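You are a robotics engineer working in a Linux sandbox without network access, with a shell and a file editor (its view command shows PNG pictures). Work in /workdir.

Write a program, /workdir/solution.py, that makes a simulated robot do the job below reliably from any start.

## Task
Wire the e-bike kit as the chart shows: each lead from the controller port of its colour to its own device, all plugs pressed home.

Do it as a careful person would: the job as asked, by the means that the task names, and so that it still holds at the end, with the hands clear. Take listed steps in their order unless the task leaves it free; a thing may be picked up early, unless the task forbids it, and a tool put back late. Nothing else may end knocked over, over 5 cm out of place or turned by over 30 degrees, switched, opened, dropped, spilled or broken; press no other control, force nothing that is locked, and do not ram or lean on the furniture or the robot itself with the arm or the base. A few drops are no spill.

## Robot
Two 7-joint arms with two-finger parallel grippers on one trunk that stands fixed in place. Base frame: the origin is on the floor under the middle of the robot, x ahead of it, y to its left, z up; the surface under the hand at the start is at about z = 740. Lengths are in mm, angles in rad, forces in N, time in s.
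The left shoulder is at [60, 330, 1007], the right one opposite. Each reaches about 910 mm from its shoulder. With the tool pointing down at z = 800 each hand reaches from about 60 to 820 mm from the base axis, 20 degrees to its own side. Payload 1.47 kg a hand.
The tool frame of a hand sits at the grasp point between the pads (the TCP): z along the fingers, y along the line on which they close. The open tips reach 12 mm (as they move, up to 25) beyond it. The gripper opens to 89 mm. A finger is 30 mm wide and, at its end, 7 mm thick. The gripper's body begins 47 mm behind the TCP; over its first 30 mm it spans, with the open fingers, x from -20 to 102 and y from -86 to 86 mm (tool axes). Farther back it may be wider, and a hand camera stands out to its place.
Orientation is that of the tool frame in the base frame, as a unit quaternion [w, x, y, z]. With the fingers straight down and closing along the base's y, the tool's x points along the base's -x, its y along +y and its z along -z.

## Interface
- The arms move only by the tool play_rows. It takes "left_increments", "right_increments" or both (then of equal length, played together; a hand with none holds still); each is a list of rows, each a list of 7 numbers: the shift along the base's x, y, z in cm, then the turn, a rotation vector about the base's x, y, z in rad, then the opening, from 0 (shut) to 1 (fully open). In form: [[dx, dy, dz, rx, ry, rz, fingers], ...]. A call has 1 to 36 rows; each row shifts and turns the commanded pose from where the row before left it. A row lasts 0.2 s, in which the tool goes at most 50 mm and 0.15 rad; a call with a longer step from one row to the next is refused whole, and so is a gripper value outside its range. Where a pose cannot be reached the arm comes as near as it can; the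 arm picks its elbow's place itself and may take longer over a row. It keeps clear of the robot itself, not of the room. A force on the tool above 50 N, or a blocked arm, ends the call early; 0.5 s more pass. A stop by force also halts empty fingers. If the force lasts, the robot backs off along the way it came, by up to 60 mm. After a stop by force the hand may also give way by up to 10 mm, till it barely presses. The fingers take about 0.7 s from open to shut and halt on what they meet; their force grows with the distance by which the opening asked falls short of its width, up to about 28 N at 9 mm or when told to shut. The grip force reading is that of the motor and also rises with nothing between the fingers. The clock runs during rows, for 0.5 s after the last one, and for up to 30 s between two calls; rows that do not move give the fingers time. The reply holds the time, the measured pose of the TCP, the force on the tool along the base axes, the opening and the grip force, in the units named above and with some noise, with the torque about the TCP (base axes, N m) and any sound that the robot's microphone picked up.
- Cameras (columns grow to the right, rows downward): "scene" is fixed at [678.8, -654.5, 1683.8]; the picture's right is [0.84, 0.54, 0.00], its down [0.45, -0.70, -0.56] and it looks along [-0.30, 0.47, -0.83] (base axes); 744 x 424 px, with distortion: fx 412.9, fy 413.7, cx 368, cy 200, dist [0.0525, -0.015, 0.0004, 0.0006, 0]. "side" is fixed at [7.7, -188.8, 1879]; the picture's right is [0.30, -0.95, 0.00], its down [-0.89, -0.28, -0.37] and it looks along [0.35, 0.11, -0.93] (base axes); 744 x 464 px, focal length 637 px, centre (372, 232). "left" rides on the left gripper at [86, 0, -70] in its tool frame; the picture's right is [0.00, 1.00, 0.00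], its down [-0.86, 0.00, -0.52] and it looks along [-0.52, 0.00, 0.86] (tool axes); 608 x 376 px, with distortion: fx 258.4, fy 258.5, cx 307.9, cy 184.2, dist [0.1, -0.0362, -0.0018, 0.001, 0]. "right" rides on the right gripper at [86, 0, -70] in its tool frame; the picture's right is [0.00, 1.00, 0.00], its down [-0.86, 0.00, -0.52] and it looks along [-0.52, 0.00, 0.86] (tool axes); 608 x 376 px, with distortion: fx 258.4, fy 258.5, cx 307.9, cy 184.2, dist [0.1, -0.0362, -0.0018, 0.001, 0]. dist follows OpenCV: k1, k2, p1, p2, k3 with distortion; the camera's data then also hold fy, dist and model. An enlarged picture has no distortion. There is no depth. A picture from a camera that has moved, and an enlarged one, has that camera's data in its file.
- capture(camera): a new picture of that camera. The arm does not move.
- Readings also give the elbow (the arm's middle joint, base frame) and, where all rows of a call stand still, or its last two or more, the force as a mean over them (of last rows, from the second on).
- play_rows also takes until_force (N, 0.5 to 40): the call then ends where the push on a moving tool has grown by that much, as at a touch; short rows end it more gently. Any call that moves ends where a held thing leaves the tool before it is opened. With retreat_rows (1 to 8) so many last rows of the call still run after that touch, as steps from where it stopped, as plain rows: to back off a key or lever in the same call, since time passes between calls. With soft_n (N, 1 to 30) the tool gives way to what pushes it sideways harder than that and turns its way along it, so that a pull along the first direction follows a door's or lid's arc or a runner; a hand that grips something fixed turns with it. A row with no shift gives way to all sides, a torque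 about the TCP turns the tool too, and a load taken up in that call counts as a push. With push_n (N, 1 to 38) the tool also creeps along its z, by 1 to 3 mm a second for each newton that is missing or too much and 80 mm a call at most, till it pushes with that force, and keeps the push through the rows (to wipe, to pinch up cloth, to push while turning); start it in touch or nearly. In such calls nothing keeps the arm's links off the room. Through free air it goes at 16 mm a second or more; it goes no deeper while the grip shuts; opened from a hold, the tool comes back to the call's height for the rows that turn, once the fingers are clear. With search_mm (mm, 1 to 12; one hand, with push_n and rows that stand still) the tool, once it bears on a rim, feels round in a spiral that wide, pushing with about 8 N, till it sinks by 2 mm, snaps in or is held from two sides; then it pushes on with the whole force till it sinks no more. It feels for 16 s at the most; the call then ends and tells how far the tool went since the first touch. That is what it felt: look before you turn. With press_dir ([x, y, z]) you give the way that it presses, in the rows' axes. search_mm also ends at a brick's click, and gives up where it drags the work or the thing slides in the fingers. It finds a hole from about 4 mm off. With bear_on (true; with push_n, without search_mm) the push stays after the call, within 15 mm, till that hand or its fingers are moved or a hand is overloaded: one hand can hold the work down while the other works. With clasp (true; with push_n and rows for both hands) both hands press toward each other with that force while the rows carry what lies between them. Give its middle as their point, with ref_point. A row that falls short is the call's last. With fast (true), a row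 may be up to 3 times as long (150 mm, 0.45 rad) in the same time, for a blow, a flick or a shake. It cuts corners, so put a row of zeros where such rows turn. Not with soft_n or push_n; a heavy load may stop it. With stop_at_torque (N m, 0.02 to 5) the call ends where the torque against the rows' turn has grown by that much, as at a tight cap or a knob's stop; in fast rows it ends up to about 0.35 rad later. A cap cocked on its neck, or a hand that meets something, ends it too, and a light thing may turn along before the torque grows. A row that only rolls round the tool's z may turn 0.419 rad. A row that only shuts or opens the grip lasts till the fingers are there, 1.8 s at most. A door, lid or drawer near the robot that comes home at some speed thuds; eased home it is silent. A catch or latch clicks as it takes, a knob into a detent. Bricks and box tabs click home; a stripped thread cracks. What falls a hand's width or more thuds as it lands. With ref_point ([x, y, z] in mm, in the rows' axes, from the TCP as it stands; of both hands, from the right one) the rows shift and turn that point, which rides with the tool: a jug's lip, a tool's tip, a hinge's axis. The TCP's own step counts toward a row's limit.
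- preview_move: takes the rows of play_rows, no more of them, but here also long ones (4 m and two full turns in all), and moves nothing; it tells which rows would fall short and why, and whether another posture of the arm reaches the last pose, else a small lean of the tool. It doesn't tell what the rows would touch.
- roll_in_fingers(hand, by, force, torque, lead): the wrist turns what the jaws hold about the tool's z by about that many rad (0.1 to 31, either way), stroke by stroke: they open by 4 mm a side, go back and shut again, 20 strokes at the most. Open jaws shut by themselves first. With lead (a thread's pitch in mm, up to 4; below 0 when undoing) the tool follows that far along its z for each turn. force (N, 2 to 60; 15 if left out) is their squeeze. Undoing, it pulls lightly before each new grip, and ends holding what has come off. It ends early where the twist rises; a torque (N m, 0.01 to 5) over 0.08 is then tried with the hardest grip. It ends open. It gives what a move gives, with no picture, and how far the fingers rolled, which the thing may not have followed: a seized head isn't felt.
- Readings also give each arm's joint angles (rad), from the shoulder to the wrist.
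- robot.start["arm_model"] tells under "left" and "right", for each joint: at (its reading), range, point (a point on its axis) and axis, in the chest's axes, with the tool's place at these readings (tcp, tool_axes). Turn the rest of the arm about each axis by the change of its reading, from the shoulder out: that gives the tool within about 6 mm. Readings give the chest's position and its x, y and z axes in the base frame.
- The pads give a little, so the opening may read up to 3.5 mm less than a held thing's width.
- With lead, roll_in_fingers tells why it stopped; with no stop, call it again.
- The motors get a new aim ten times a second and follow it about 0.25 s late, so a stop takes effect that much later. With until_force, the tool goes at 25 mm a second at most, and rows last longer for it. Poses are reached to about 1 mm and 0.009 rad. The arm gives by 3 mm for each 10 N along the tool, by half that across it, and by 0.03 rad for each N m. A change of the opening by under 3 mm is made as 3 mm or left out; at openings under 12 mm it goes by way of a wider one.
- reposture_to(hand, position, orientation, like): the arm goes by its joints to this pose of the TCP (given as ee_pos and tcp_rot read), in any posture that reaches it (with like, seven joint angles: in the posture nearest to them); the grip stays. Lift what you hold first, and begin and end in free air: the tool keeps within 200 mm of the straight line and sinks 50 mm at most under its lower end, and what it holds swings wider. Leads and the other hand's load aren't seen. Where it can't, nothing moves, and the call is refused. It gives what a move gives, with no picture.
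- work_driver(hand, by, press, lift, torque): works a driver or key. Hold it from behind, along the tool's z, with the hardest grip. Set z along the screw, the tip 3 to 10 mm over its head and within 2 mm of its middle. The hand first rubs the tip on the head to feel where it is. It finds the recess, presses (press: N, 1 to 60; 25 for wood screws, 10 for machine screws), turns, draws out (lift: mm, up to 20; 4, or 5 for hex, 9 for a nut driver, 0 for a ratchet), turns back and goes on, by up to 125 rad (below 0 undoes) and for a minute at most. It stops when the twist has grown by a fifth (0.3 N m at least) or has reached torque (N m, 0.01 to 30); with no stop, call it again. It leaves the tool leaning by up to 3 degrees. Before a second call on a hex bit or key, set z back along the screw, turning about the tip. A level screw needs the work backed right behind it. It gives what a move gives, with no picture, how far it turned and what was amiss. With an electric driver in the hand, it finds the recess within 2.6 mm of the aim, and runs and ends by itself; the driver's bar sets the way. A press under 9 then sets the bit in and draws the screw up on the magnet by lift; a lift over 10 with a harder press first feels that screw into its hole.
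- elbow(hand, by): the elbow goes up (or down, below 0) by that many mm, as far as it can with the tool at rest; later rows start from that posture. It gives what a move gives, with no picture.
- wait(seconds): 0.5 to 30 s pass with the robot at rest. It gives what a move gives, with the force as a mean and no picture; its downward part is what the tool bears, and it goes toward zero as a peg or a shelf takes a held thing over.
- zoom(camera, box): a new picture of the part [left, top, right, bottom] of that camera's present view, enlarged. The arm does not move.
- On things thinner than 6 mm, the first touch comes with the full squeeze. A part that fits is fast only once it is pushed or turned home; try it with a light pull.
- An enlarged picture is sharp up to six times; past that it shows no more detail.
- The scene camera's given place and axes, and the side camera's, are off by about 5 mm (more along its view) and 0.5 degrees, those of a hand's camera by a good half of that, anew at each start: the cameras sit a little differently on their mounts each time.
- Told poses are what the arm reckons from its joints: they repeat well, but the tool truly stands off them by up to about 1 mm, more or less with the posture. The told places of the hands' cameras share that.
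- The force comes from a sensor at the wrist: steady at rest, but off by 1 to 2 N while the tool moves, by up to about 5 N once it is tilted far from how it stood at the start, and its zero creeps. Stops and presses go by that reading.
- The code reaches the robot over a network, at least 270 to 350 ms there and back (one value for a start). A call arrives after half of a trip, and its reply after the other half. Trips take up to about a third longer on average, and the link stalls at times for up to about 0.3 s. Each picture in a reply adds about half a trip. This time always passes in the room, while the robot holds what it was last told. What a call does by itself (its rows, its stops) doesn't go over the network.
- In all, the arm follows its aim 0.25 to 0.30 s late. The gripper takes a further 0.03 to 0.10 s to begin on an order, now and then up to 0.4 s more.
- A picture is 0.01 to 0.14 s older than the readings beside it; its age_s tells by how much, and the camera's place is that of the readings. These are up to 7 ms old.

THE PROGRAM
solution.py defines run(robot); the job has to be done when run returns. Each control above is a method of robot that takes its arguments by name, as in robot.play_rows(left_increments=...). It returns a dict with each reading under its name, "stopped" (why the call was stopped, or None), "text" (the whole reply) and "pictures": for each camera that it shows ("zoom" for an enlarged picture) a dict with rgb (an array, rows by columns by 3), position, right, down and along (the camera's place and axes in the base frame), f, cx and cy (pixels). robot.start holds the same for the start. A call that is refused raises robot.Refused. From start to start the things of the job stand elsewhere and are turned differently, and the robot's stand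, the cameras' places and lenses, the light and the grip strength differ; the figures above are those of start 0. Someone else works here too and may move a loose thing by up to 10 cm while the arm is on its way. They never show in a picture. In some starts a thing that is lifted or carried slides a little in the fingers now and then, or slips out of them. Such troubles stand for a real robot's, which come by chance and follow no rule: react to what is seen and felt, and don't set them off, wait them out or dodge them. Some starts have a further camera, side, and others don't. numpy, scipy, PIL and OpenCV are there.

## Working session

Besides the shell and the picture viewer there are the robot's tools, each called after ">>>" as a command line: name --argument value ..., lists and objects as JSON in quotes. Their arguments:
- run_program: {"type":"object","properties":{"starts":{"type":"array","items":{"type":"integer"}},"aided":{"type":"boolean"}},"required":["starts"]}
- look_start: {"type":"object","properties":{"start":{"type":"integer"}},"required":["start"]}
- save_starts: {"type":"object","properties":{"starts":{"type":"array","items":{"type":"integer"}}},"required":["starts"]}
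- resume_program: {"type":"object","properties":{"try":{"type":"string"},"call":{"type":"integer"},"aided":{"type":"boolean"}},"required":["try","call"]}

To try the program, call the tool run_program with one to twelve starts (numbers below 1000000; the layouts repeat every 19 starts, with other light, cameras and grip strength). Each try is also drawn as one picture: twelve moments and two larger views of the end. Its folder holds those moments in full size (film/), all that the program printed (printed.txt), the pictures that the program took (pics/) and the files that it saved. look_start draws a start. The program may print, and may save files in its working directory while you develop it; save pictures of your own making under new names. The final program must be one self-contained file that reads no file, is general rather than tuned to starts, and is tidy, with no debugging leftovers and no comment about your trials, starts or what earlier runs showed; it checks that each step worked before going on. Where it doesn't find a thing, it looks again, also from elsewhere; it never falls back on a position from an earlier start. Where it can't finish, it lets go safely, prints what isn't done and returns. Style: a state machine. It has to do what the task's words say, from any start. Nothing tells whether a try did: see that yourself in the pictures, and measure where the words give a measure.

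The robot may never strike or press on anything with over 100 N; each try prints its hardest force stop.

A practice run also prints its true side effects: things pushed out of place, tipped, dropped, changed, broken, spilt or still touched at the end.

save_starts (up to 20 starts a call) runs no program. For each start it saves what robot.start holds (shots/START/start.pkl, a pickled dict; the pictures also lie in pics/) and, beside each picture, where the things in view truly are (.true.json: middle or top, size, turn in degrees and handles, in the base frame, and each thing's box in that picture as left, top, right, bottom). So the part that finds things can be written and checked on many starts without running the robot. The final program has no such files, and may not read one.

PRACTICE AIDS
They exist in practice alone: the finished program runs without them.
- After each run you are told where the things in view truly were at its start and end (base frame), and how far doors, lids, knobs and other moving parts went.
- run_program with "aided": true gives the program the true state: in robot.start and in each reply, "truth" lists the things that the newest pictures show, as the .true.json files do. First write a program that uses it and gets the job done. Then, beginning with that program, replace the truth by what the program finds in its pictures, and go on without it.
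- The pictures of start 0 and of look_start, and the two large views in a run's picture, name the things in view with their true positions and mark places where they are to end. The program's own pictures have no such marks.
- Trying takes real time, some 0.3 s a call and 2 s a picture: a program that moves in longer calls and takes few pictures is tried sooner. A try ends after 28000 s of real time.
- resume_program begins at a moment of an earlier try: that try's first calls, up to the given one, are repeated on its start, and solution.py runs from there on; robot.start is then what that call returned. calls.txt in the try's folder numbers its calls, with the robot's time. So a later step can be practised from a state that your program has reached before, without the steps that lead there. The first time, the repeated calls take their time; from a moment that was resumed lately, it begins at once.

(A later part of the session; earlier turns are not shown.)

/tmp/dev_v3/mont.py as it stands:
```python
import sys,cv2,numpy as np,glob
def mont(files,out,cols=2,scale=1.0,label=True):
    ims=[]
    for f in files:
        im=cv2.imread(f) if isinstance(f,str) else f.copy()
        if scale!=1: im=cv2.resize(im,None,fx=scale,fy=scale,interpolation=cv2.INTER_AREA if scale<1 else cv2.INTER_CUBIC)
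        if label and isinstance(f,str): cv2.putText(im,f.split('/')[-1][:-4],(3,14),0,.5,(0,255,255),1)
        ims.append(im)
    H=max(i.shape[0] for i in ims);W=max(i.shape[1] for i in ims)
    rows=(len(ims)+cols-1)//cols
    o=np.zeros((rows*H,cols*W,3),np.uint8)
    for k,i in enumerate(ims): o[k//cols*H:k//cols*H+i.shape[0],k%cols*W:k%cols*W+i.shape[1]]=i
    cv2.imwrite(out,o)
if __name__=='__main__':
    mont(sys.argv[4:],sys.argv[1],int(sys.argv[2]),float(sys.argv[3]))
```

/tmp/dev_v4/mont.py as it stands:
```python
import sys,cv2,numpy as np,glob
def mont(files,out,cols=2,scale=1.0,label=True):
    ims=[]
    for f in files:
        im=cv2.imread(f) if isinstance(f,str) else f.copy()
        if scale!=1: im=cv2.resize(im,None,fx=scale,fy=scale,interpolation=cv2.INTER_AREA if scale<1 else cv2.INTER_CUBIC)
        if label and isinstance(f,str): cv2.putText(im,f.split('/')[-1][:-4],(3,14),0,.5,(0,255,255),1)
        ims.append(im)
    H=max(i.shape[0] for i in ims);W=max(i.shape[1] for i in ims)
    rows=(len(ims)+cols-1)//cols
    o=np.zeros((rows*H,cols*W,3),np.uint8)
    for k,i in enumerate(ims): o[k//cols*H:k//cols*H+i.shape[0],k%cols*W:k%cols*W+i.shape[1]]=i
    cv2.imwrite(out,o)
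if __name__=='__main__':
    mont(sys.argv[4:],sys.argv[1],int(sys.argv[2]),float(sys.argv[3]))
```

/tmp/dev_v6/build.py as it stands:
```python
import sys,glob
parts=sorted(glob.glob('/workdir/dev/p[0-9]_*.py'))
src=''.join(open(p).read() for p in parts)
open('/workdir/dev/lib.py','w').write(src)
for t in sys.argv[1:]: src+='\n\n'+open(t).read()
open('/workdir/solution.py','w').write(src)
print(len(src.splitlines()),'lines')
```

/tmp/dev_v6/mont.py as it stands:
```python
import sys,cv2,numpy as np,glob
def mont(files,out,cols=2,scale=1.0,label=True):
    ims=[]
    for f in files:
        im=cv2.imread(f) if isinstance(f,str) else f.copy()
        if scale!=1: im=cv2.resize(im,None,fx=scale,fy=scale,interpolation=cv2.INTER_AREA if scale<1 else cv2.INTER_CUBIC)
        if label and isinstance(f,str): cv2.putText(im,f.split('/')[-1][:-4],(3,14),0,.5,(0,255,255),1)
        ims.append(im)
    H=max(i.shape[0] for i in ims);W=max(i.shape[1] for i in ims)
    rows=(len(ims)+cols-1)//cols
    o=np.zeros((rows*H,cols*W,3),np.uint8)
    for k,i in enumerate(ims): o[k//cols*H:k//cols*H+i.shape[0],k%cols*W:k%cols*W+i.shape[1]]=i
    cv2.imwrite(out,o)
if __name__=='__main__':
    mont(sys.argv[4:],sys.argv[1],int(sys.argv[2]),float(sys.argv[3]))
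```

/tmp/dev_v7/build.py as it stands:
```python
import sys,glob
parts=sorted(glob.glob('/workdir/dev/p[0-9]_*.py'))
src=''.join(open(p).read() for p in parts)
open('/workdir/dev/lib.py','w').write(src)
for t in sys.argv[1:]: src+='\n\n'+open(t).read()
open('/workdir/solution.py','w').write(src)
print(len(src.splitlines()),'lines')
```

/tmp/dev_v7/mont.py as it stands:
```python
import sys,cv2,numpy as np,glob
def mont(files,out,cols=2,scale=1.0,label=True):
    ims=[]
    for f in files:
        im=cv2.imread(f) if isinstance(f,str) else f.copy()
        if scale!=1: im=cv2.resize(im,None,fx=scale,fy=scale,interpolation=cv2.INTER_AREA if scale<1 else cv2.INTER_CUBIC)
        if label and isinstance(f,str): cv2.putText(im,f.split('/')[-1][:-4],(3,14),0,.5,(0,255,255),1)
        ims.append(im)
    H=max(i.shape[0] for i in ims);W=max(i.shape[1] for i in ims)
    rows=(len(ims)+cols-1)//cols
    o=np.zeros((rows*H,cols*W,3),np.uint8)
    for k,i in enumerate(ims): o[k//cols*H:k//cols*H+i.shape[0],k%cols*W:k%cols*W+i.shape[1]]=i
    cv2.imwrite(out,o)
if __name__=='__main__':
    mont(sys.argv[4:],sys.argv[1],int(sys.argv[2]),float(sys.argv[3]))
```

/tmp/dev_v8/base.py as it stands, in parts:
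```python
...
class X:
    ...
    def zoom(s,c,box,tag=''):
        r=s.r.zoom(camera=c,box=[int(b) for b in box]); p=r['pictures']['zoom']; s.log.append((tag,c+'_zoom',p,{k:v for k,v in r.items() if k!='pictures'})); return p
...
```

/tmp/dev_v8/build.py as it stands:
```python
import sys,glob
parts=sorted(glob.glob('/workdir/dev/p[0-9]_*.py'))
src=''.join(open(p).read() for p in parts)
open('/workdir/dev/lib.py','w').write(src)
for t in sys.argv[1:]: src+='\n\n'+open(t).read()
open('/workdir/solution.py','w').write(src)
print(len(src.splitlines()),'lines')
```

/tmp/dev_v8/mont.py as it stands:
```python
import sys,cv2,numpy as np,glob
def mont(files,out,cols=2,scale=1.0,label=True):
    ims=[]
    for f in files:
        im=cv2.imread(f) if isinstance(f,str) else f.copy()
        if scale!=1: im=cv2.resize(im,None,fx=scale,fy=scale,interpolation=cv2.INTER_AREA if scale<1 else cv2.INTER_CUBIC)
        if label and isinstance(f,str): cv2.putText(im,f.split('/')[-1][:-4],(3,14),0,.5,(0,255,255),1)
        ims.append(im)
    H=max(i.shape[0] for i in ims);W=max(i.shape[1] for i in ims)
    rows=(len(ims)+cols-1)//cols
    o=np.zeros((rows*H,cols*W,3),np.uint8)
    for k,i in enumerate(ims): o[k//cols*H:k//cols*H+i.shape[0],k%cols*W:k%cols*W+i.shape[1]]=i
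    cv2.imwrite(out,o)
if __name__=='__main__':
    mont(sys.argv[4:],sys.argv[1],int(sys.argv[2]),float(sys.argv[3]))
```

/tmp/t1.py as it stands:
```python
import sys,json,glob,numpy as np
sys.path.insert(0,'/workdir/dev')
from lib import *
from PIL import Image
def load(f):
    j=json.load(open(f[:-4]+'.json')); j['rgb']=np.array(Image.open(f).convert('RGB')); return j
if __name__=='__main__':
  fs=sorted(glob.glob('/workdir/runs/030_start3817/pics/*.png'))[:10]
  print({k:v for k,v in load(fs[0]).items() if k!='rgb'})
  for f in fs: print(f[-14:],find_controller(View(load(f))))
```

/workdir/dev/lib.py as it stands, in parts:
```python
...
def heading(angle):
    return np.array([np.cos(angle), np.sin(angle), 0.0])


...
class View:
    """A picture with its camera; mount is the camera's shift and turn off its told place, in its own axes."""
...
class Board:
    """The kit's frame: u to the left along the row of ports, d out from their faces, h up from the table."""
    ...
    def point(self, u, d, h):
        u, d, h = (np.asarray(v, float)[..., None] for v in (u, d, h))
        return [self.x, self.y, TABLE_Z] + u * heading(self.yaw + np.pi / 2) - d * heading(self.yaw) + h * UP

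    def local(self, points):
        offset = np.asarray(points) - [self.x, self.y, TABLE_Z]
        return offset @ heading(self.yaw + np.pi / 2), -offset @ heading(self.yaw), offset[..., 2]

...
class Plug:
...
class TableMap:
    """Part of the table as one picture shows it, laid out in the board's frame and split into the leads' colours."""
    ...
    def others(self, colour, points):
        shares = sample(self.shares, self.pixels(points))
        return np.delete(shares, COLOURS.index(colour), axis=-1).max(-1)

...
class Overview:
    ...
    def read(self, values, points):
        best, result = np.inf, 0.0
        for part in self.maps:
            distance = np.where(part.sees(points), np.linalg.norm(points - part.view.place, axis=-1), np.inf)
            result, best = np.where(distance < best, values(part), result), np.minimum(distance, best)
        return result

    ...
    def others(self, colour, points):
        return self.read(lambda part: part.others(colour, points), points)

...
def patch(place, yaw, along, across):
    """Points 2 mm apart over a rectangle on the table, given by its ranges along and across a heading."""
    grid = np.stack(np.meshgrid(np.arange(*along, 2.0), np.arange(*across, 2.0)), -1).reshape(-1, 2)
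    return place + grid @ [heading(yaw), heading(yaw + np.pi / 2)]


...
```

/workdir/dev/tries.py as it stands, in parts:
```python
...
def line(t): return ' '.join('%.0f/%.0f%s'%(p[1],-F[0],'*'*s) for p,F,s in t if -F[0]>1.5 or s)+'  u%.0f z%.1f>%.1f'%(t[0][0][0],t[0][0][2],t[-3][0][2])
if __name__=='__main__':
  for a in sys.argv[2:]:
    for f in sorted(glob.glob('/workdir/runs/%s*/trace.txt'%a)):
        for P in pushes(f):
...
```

View /tmp/m.png

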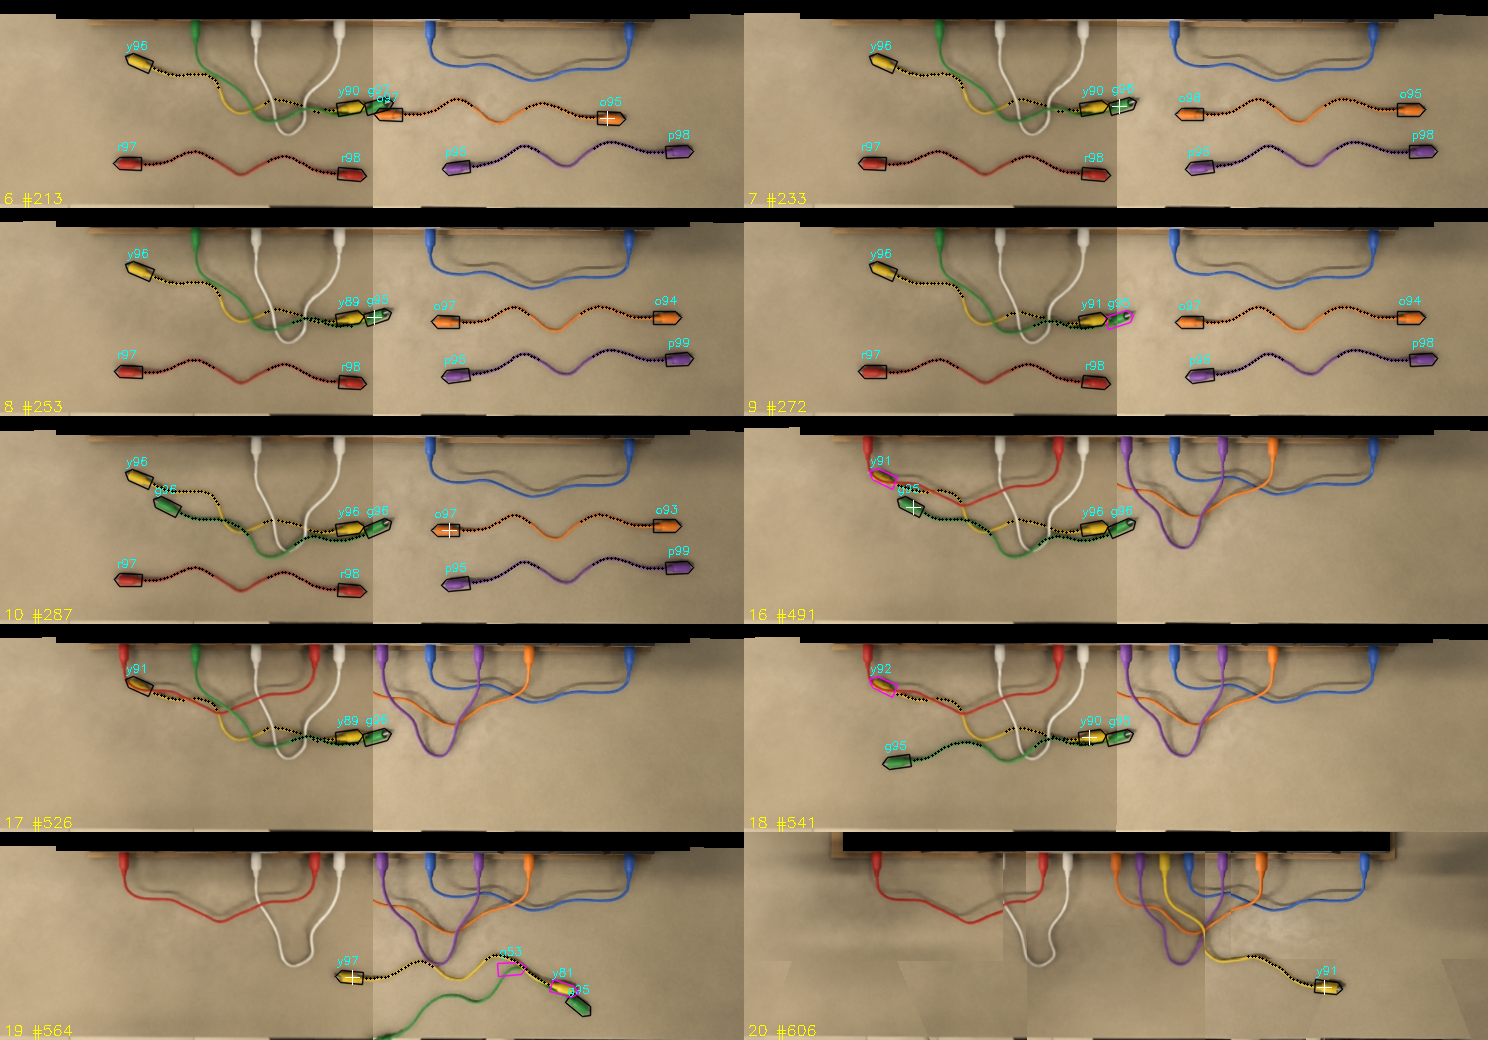

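```bash
cd /workdir; sed -n '746,800p' runs/035_start5710/trace.txt | grep -v "capture\|^== LOOK\|^== CHOOSE" | cut -c1-150; cat > /tmp/z1.py <<'E'
import sys; sys.path.insert(0,'/tmp'); sys.path.insert(0,'/workdir/dev')
from t1 import *
from mont import mont
import pickle
D=pickle.load(open('/workdir/runs/035_start5710/snap.pkl','rb'))
ims=[cv2.imdecode(D['snaps'][i]['close'][0][1]['rgb'],1) for i in (7,18,19)]
fs=[f for f in sorted(glob.glob('/workdir/runs/035_start5710/pics/*zoom.png'),key=lambda f:int(f.split('/')[-1].split('_')[0])) if abs(load(f)['f']-600)<30]
ims+=[load(f)['rgb'] for f in fs[-3:]]
ims=[cv2.resize(i,(608,376)) for i in ims]
cv2.imwrite('/tmp/m.png',np.vstack([np.hstack(ims[:3]),np.hstack(ims[3:])])[...,::-1])
E
python3 /tmp/z1.py
```

```text
   loose g(354,188)/98/0.95 g(-6,147)/-77/0.95 y(377,64)/65/0.92C y(38,147)/-82/0.91
   GRASP right yellow port=throttle cable=0 spot=(44,147,7.0) yaw=-82 open=26 roll=0.00 pitch=0.00 lane=220 like=0.91
== AIM #542
     #543 t1053 r n13 uf=None -> (45,148,150.4) F[0.1, -0.8, 0.0] w25.5 j7 2.47  
     #544 zoom right 
   GRASP right yellow port=throttle cable=0 spot=(40,147,7.0) yaw=-82 open=26 roll=0.00 pitch=0.00 lane=220 like=0.97
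== TAKE #544
     #545 t1055 r n1 uf=None -> (39,147,150.4) F[0.2, -0.8, 0.2] w25.5 j7 2.45  
     #546 t1060 r n3 uf=6.0 -> (40,147,43.6) F[0.3, -1.2, -0.4] w25.5 j7 2.58  
     #547 t1061 r n4 uf=3.0 -> (40,147,31.4) F[0.3, -0.8, -0.4] w25.5 j7 2.60  
     #548 t1064 r n11 uf=3.0 -> (40,147,25.2) F[0.1, -0.8, 0.3] w25.5 j7 2.60  STOP stopped in row 9 (right hand): the force on the tool changed by as
     #549 t1065 r n1 uf=None -> (40,147,26.3) F[0.4, -0.7, 0.3] w25.5 j7 2.60  
     #550 t1071 r n1 uf=None -> (40,147,26.2) F[0.9, -0.9, 0.0] w14.7 j7 2.60  
   held [ 5.6  0.  19.2]
== CARRY #550
     #551 t1094 r n17 uf=6.0 -> (-330,92,81.1) F[0.4, -0.7, -0.6] w14.7 j7 0.04  
== LINE_UP #551
     #552 zoom right 
     #553 t1098 r n3 uf=6.0 -> (-330,56,80.5) F[-0.9, -1.2, -0.1] w13.6 j7 0.07  STOP stopped in row 2 (right hand): the force on the tool changed by 
   SEEN yellow dp -0.6 d [ 1.3 -0.  -0.8] same offset (0.0, 0.0)
   TROUBLE line_up -> LAY_DOWN 
== LAY_DOWN #553
     #555 t1106 r n18 uf=5.0 -> (-299,216,88.4) F[0.2, -0.9, -0.2] w14.0 j7 1.92  
     #556 t1110 r n16 uf=4.0 -> (-299,215,27.6) F[0.3, -0.5, -0.2] w14.0 j7 1.97  
== LET_GO #556
     #557 t1111 r n1 uf=None -> (-299,215,27.8) F[0.1, -0.7, -0.4] w26.0 j7 1.96  
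     #558 t1112 r n3 uf=None -> (-299,216,150.3) F[-0.2, -1.1, -0.3] w26.0 j7 1.92  
     #559 t1117 r n17 uf=None -> (-559,206,259.9) F[0.0, -0.7, -0.2] w88.8 j7 -0.43  
     #560 t1119 l n7 uf=None -> (279,98,312.3) F[-0.2, -0.8, 0.6] w88.8 j7 0.03  
     #562 t1122 l n7 uf=None -> (522,203,260.1) F[0.2, -1.1, 0.6] w88.8 j7 -0.55  
     #563 t1124 r n8 uf=None -> (-279,97,312.0) F[0.1, -0.7, -0.3] w88.8 j7 0.18  
   loose g(-334,245)/-130/0.95 g(-225,185)/-85/0.54C y(37,199)/86/0.97 y(-310,218)/-108/0.82C
   GRASP right yellow port=yellow cable=0 spot=(31,199,7.0) yaw=86 open=26 roll=0.00 pitch=0.00 lane=140 like=0.97
== AIM #565
     #566 t1130 r n13 uf=None -> (30,200,150.2) F[0.3, -0.7, -0.1] w26.5 j7 -0.52  
     #567 zoom right 
   GRASP right yellow port=yellow cable=0 spot=(31,200,7.0) yaw=85 open=26 roll=0.00 pitch=0.00 lane=140 like=0.97
== TAKE #567
     #568 t1131 r n1 uf=None -> (32,200,150.3) F[0.4, -1.1, -0.1] w26.5 j7 -0.50  
     #569 t1137 r n3 uf=6.0 -> (32,200,45.4) F[0.4, -0.9, -0.2] w26.5 j7 -0.42  
     #570 t1139 r n4 uf=3.0 -> (32,201,30.8) F[-0.1, -1.0, -0.2] w26.5 j7 -0.39  
     #571 t1141 r n10 uf=3.0 -> (31,201,25.0) F[0.3, -0.8, 0.3] w26.5 j7 -0.40  STOP stopped in row 8 (right hand): the force on the tool changed by a
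     #572 t1142 r n1 uf=None -> (31,201,26.3) F[0.0, -0.9, 0.0] w26.5 j7 -0.40  
     #573 t1143 r n1 uf=None -> (31,201,26.1) F[0.2, -0.8, -0.2] w14.5 j7 -0.40  
   held [ 6.1  0.  19.1]
== CARRY #573
     #574 t1153 r n17 uf=6.0 -> (-72,91,80.2) F[0.1, -0.9, -0.3] w14.5 j7 0.66 HEARD thud, thud 
== LINE_UP #574
     #575 zoom right 
     #576 t1158 r n3 uf=6.0 -> (-73,36,55.0) F[0.2, -1.0, -0.2] w14.5 j7 0.61  
```

View /tmp/m.png

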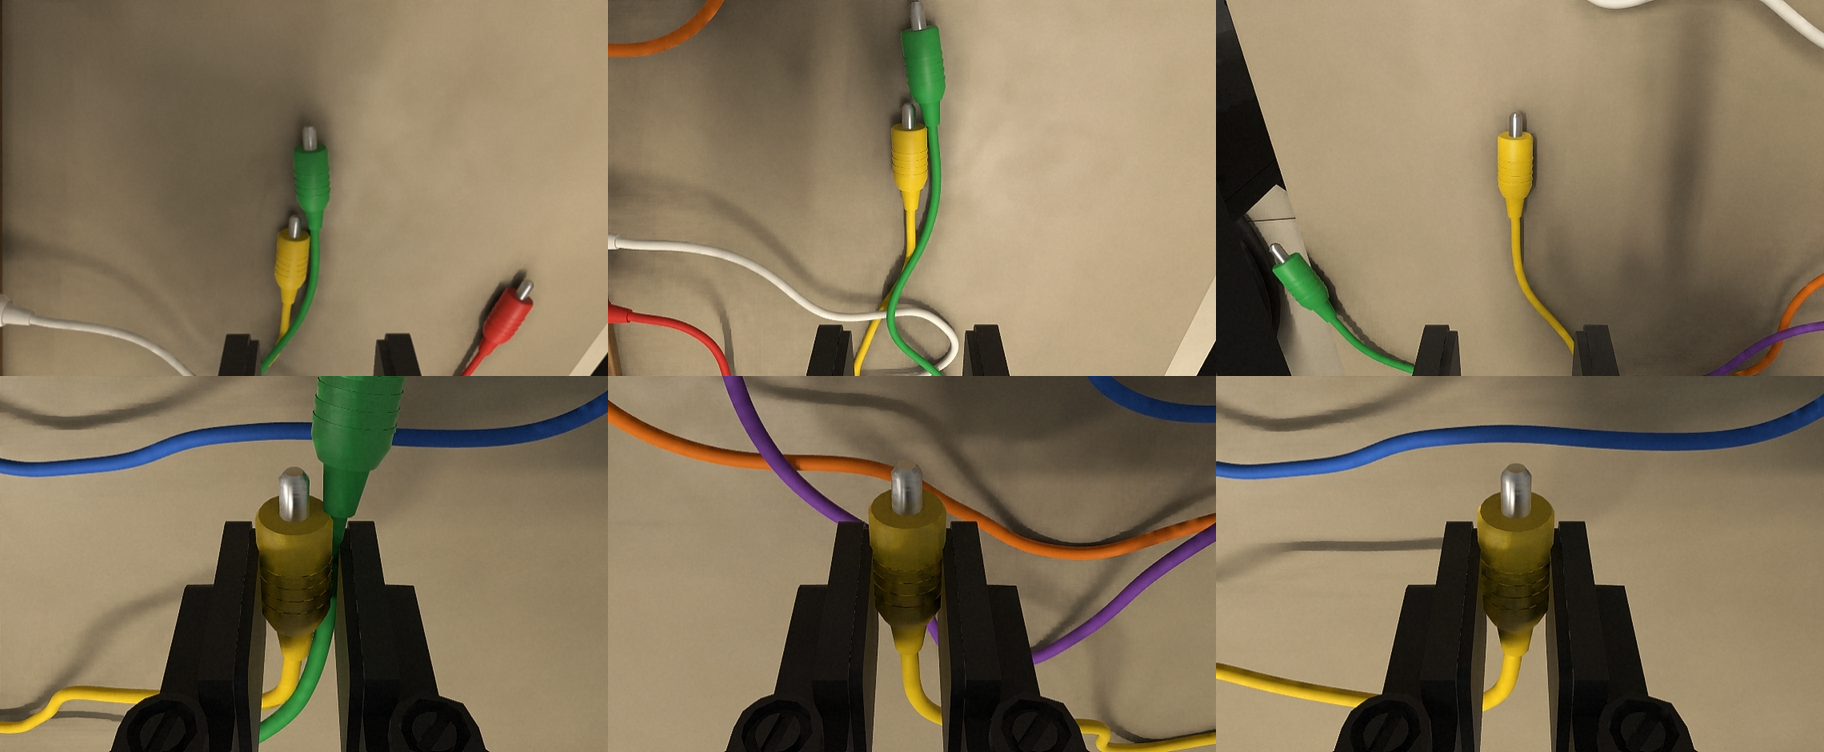

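```bash
cd /workdir; python3 dev/build.py >/dev/null; cat > dev/pads.py <<'E'
import sys,re,glob,pickle; sys.path.insert(0,'/workdir/dev')
from lib import *
def cases(pats):
  for pat in pats:
    for d in sorted(glob.glob('/workdir/runs/%s*'%pat)):
        try: D=pickle.load(open(d+'/snap.pkl','rb'))
        except Exception: continue
        L=open(d+'/trace.txt').read().split('\n'); k=-1
        for i,l in enumerate(L):
            if l.startswith('   loose'): k+=1
            if l.startswith('== TAKE'):
                g=L[i-1]; m=re.search(r'GRASP (\w+) (\w+) port=(.*) cable=(\d+) spot=\((.*?)\) yaw=(\S+) open=(\d+)',g)
                if int(m[4]) or not D['snaps'][k]['close']: continue
                end=next(j for j in range(i+1,len(L)) if L[j].startswith('== ')); end2=next((j for j in range(i+1,len(L)) if L[j].startswith('== LET_GO')),len(L))
                ws=[float(x) for q in L[i:end] for x in re.findall(r' w([\d.]+) ',q)]; ws=[w for w in ws if w<19.4]
                hand,pic,mount=D['snaps'][k]['close'][-1]; B=Board(*D['boards'][hand]); spot=Board(*D['board']).point(*map(float,m[5].split(',')))
                yield dict(run=d.split('/')[-1],line=i,hand=hand,colour=m[2],port=m[3],spot=spot,yaw=np.radians(float(m[6])),opening=float(m[7]),ws=ws,pic=pic,mount=mount,B=B,loose=[Plug(*p) for p in D['snaps'][k]['loose']],
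                   trouble=[q.split('TROUBLE ')[1][:22] for q in L[i:end2] if 'TROUBLE' in q],held=[q[8:] for q in L[i:end] if q.startswith('   held')],pushes=sum('uf=8' in q for q in L[i:end2]))
if __name__=='__main__':
  n=0
  for c in cases(['02','03']):
    n+=1; u,d,_=c['B'].local(c['spot']); v=View({**c['pic'],'rgb':cv2.imdecode(c['pic']['rgb'],1)},c['mount'])
    M=TableMap(v,c['B'],c['opening'],(u-50,u+50),(d-50,d+50),1.0,7.0); h=c['opening']/2
    P=patch(c['spot'],c['yaw'],(-16,16.1),(-h,h+.1)); area=4*np.sum(M.others(c['colour'],P)>.4)
    best=99
    for o in c['loose']:
        if np.linalg.norm(o.place-c['spot'])<20 and o.colour==c['colour']: continue
        b=o.place+np.linspace(-42,23,14)[:,None]*heading(o.yaw)-c['spot']; q=abs(b@np.transpose([heading(c['yaw']),heading(c['yaw']+np.pi/2)]))-[16,h]; best=min(best,q.max(1).min())
    if area>8 or best<4 or (c['ws'] and max(c['ws'])>14.6): print(c['run'],c['line'],c['colour'],c['port'][:4],'area',area,'near %.0f'%best,c['ws'],c['held'],c['pushes'],c['trouble'])
  print(n)
E
python3 dev/pads.py
```

```text
020_start19 185 green gree area 0 near 2 [14.0] ['[ 6.3  0.  19.1]'] 1 []
020_start19 294 orange horn area 108 near 51 [14.4] ['[ 6.3  0.  22.4]'] 1 []
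020_start22 211 green gree area 52 near 14 [14.3] ['[ 5.8  0.  23.1]'] 7 ['push -> LAY_DOWN ']
020_start22 445 orange None area 72 near 33 [14.3] ['[ 6.   0.  22.3]'] 0 []
020_start24 28 white whit area 104 near 29 [14.0] ['[ 5.9  0.  19.3]'] 1 []
020_start26 72 white head area 52 near 15 [14.4] ['[ 6.1 -0.  22.3]'] 1 []
020_start26 372 purple purp area 72 near 99 [14.4] ['[ 5.4 -0.  22.6]'] 3 []
020_start28 305 orange horn area 44 near 60 [14.4] ['[ 6.3 -0.  22.5]'] 1 []
020_start28 419 yellow yell area 56 near 70 [14.4] ['[ 6.1 -0.  22.1]'] 1 []
020_start29 183 green None area 52 near 0 [] [] 0 ['take -> LET_GO ']
020_start33 332 green gree area 8 near 3 [14.5] ['[ 5.9  0.  22. ]'] 1 []
020_start33 900 yellow thro area 32 near 99 [14.5] ['[ 5.7  0.  22.2]'] 1 []
020_start34 33 yellow None area 12 near 52 [14.3] ['[ 6.4 -0.  22.7]'] 0 []
020_start34 129 yellow yell area 80 near 4 [14.0] ['[ 6.   0.  18.9]'] 1 []
020_start34 553 green gree area 60 near 39 [14.3] ['[ 5.9  0.  22.4]'] 1 []
020_start34 828 orange horn area 40 near 46 [14.3] ['[ 6.1  0.  22.3]'] 1 []
020_start36 201 green disp area 20 near 14 [] [] 0 ['take -> LET_GO ']
020_start36 225 green disp area 12 near 14 [] [] 0 ['take -> LET_GO ']
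020_start36 277 green disp area 68 near 87 [13.9] ['[ 5.9  0.  22.1]'] 1 []
023_start101 292 blue peda area 44 near 24 [14.4] ['[ 5.9 -0.  22.2]'] 1 []
023_start102 77 white head area 44 near 16 [14.3] ['[ 6.2 -0.  22.1]'] 1 []
023_start102 396 purple purp area 28 near 99 [14.3] ['[ 6.  0. 22.]'] 3 []
023_start103 697 yellow thro area 64 near 10 [14.3] ['[ 6.   0.  21.7]'] 1 []
023_start103 742 purple purp area 44 near 18 [14.1] ['[ 5.4 -0.  21.9]'] 1 []
023_start107 166 green gree area 48 near 22 [14.4] ['[ 6.5  0.  22.2]'] 1 []
023_start107 240 orange horn area 28 near 56 [14.4] ['[ 6. -0. 22.]'] 1 []
023_start107 285 blue None area 92 near 25 [14.8] ['[ 5.8 -0.  22.4]'] 0 []
023_start107 402 yellow None area 64 near 66 [14.4] ['[ 6.2  0.  22. ]'] 0 []
023_start108 61 green disp area 40 near 20 [14.4] ['[ 5.8  0.  21.9]'] 1 []
023_start108 408 yellow yell area 80 near 39 [14.4] ['[ 6.   0.  22.2]'] 1 []
023_start108 499 red red area 24 near 64 [14.4] ['[ 5.4  0.  22.1]'] 1 []
023_start110 33 yellow None area 28 near 50 [14.4] ['[ 5.8  0.  23.2]'] 0 []
023_start110 555 yellow yell area 0 near 4 [14.4] ['[ 6.1  0.  22.5]'] 1 []
023_start110 629 yellow thro area 40 near 11 [14.4] ['[ 5.4  0.  22.9]'] 1 []
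023_start110 819 blue peda area 108 near 40 [14.4] ['[ 6.2  0.  19.4]'] 1 []
023_start111 88 white whit area 28 near 17 [14.4] ['[ 5.8 -0.  21.7]'] 1 []
023_start111 369 blue None area 12 near 65 [14.4] ['[ 5.9  0.  22.4]'] 0 []
023_start111 397 purple tail area 20 near 32 [14.4] ['[ 6.  -0.  22.7]'] 1 []
023_start111 515 yellow yell area 100 near 47 [14.0] ['[ 6.1 -0.  22.5]'] 1 ['push -> LAY_DOWN ']
023_start111 707 green disp area 152 near 52 [14.4] ['[ 6.2  0.  21.7]'] 1 []
023_start111 753 green gree area 88 near 57 [14.4] ['[ 4.9  0.  22.4]'] 1 ['push -> LAY_DOWN ']
023_start112 208 green disp area 12 near 16 [] [] 0 ['take -> LET_GO ']
023_start112 284 green disp area 76 near 86 [14.5] ['[ 5.9 -0.  22.3]'] 1 []
023_start112 493 red red area 4 near 2 [] [] 0 ['take -> LET_GO ']
023_start112 517 red red area 20 near -0 [14.0] ['[ 6.1  0.  25.3]'] 0 []
023_start112 590 red batt area 24 near 99 [14.0] ['[ 4.7  0.  25.6]'] 0 []
023_start98 195 green gree area 52 near 23 [14.0] ['[ 5.5 -0.  23.2]'] 7 ['push -> LAY_DOWN ']
023_start98 380 orange horn area 68 near 37 [14.4] ['[ 6.1  0.  22. ]'] 1 []
023_start99 106 yellow yell area 76 near 16 [14.4] ['[ 5.8 -0.  22.2]'] 7 ['push -> LAY_DOWN ']
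023_start99 240 yellow yell area 48 near 40 [14.4] ['[ 5.8 -0.  22.1]'] 4 ['push -> LAY_DOWN ']
023_start99 414 white whit area 40 near 46 [14.4] ['[ 6.3  0.  22.4]'] 1 []
023_start99 712 orange horn area 68 near 72 [14.4] ['[ 5.7 -0.  22. ]'] 1 []
023_start99 881 blue peda area 68 near 38 [14.4] ['[ 6.5  0.  22.1]'] 1 []
027_start1905 28 white whit area 132 near 28 [13.9] ['[ 6.  -0.  18.9]'] 1 []
027_start1906 74 yellow None area 12 near 87 [14.4] ['[ 5.8  0.  22.6]'] 0 []
027_start1906 132 white head area 164 near -0 [14.4] ['[ 5.9  0.  21. ]'] 0 ['carry -> LAY_DOWN ']
027_start1906 429 blue peda area 40 near 22 [14.4] ['[ 6.2 -0.  21.5]'] 1 []
027_start1907 76 white head area 80 near 13 [14.4] ['[ 6.2 -0.  22.5]'] 1 []
027_start1907 373 purple purp area 56 near 99 [14.4] ['[ 5.9  0.  22. ]'] 3 []
027_start1908 184 white head area 44 near 41 [14.4] ['[ 5.5 -0.  23.8]'] 1 []
027_start1908 402 purple purp area 76 near 7 [14.4] ['[ 6.3  0.  22.4]'] 1 []
027_start1909 305 orange horn area 72 near 56 [14.5] ['[ 6.4  0.  22.3]'] 1 []
027_start1911 343 blue blue area 104 near 37 [14.1] ['[ 5.9  0.  18.9]'] 1 []
027_start1911 413 yellow None area 36 near 23 [14.4] ['[ 6.1  0.  22.4]'] 0 []
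027_start1912 162 green gree area 36 near 23 [14.0] ['[ 6.  0. 22.]'] 1 []
027_start1912 208 blue blue area 96 near 27 [14.4] ['[ 6.1  0.  22.1]'] 1 []
027_start1912 279 orange None area 112 near 94 [14.8] ['[ 6.   0.  18.7]'] 0 []
027_start1912 309 orange None area 140 near 96 [14.0] ['[ 5.   0.  19.2]'] 0 []
027_start1912 563 yellow yell area 56 near 1 [14.4] ['[ 6.  -0.  22.6]'] 1 []
027_start1914 637 yellow yell area 56 near 23 [14.5] ['[ 5.8 -0.  19.6]'] 1 []
030_start3803 221 green gree area 52 near 23 [14.3] ['[ 5.7 -0.  22.5]'] 1 ['push -> LAY_DOWN ']
030_start3803 408 orange None area 84 near 34 [14.3] ['[ 5.8  0.  22.2]'] 0 []
030_start3804 105 yellow yell area 68 near 18 [14.3] ['[ 5.5  0.  21.2]'] 1 ['push -> LAY_DOWN ']
030_start3804 160 yellow yell area 28 near 48 [14.3] ['[ 5.9 -0.  21.9]'] 1 []
030_start3804 644 blue peda area 96 near 53 [14.3] ['[ 5.8  0.  21.9]'] 1 []
030_start3806 76 yellow None area 24 near 86 [14.4] ['[ 5.7 -0.  23. ]'] 0 []
030_start3806 557 blue peda area 44 near 20 [14.4] ['[ 4.9  0.  21.8]'] 1 []
030_start3806 760 yellow thro area 24 near 25 [14.1] ['[ 6.2  0.  22.6]'] 1 []
030_start3807 76 white head area 36 near 19 [14.5] ['[ 5.3 -0.  22.6]'] 1 []
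030_start3807 380 purple purp area 28 near 99 [14.5] ['[ 5.8  0.  22.5]'] 3 []
030_start3808 596 purple purp area 68 near 7 [14.4] ['[ 5.8 -0.  22.3]'] 1 []
030_start3812 163 green gree area 52 near 23 [14.0] ['[ 6.   0.  22.2]'] 1 []
030_start3812 448 yellow yell area 84 near -8 [14.5] ['[ 6.2 -0.  22.5]'] 1 ['push -> LAY_DOWN ']
030_start3813 61 green disp area 36 near 22 [14.4] ['[ 6.4  0.  22.1]'] 1 []
030_start3813 466 yellow yell area 100 near 41 [14.4] ['[ 5.5  0.  21.9]'] 1 []
030_start3814 484 yellow yell area 40 near 45 [14.5] ['[ 6.1 -0.  21.1]'] 1 []
030_start3815 33 yellow None area 12 near 51 [14.3] ['[ 6.2  0.  22.1]'] 0 []
030_start3815 130 yellow yell area 64 near 6 [14.0] ['[ 5.7  0.  21.7]'] 1 []
030_start3815 347 green disp area 80 near 20 [14.3] ['[ 6.3  0.  22. ]'] 1 []
030_start3816 698 purple tail area 32 near 38 [14.5] ['[ 6.3 -0.  22.2]'] 1 []
030_start3818 221 green gree area 4 near 0 [14.0] ['[ 6.4  0.  22.7]'] 1 []
030_start3818 396 yellow yell area 60 near 26 [14.4] ['[ 6.2  0.  22. ]'] 1 []
034_start3803 232 green gree area 52 near 22 [14.3] ['[ 5.6  0.  22.3]'] 1 []
034_start3803 374 orange None area 44 near 36 [14.3] ['[ 5.7  0.  21.9]'] 0 []
034_start3804 108 yellow yell area 16 near 27 [14.3] ['[ 5.8 -0.  22. ]'] 1 []
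034_start3804 631 blue peda area 96 near 54 [14.3] ['[ 5.8 -0.  22. ]'] 1 []
034_start3806 80 yellow None area 24 near 85 [14.4] ['[ 6.2  0.  22.5]'] 0 []
034_start3806 109 white head area 156 near -2 [15.2] ['[ 5.9 -0.  20.2]'] 5 ['push -> LINE_UP ', 'push -> LINE_UP ', 'push -> LINE_UP ', 'push -> LINE_UP ']
034_start3806 533 blue peda area 68 near 22 [14.4] ['[ 6.   0.  22.1]'] 1 []
034_start3813 61 green disp area 40 near 22 [14.4] ['[ 6.2  0.  22.1]'] 1 []
034_start3813 412 yellow yell area 80 near 36 [14.4] ['[ 6.3 -0.  22.1]'] 1 []
034_start3813 506 red red area 52 near 66 [14.4] ['[ 6.6  0.  22.4]'] 1 []
034_start3814 358 yellow yell area 72 near 33 [14.5] ['[ 5.5 -0.  21.3]'] 1 []
034_start3814 551 green gree area 72 near 45 [14.5] ['[ 6.1  0.  22. ]'] 1 []
034_start3814 602 blue peda area 20 near 78 [14.5] ['[ 6.2  0.  21.3]'] 1 []
034_start3817 118 white whit area 44 near 41 [14.5] ['[ 6.  -0.  22.2]'] 1 []
034_start3817 213 green disp area 12 near 14 [14.5] ['[ 5.3 -0.  23.5]'] 1 []
035_start5700 321 orange horn area 108 near 52 [14.4] ['[ 5.2  0.  21.9]'] 1 []
035_start5702 519 blue blue area 0 near 62 [18.8, 14.0] ['[ 5.8 -0.  18.2]'] 1 []
035_start5705 28 white whit area 124 near 27 [14.1] ['[ 6.3  0.  19.2]'] 1 []
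035_start5706 301 blue peda area 52 near 23 [14.3] ['[ 5.8  0.  22.3]'] 1 []
035_start5706 517 red batt area 32 near 76 [14.3] ['[ 6.6 -0.  21.8]'] 1 []
035_start5707 80 white head area 40 near 17 [14.5] ['[ 6.6  0.  22.3]'] 1 []
035_start5707 412 purple purp area 72 near 97 [14.5] ['[ 5.9 -0.  21.9]'] 1 []
035_start5708 190 white head area 52 near 43 [14.4] ['[ 6.2 -0.  23.3]'] 1 []
035_start5708 430 purple purp area 64 near 7 [14.4] ['[ 5.7 -0.  22.3]'] 1 []
035_start5709 322 orange horn area 48 near 60 [14.4] ['[ 5.8 -0.  22. ]'] 1 []
035_start5710 325 green gree area 20 near -3 [15.2, 15.6] [] 0 ['take -> LET_GO ']
035_start5710 353 green gree area 60 near -4 [15.6, 15.6] [] 0 ['take -> LET_GO ']
035_start5710 752 yellow thro area 140 near -3 [14.7] ['[ 5.6  0.  19.2]'] 0 ['line_up -> LAY_DOWN ']
035_start5712 174 green gree area 60 near 24 [14.0] ['[ 5.7  0.  22. ]'] 1 []
035_start5712 489 yellow yell area 36 near -0 [14.4] ['[ 6.1 -0.  22.1]'] 1 []
035_start5715 34 yellow None area 12 near 51 [14.5] ['[ 5.9  0.  22.4]'] 0 []
035_start5715 136 yellow yell area 68 near 8 [13.9] ['[ 5.7 -0.  18.7]'] 0 ['carry -> LAY_DOWN ']
035_start5715 196 yellow yell area 12 near 18 [14.5] ['[ 5.9  0.  21.7]'] 1 []
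035_start5715 478 green gree area 96 near 53 [14.5] ['[ 6.3  0.  21.1]'] 1 []
035_start5715 697 blue blue area 104 near 13 [13.9] ['[ 5.8 -0.  18.7]'] 1 []
1107
```

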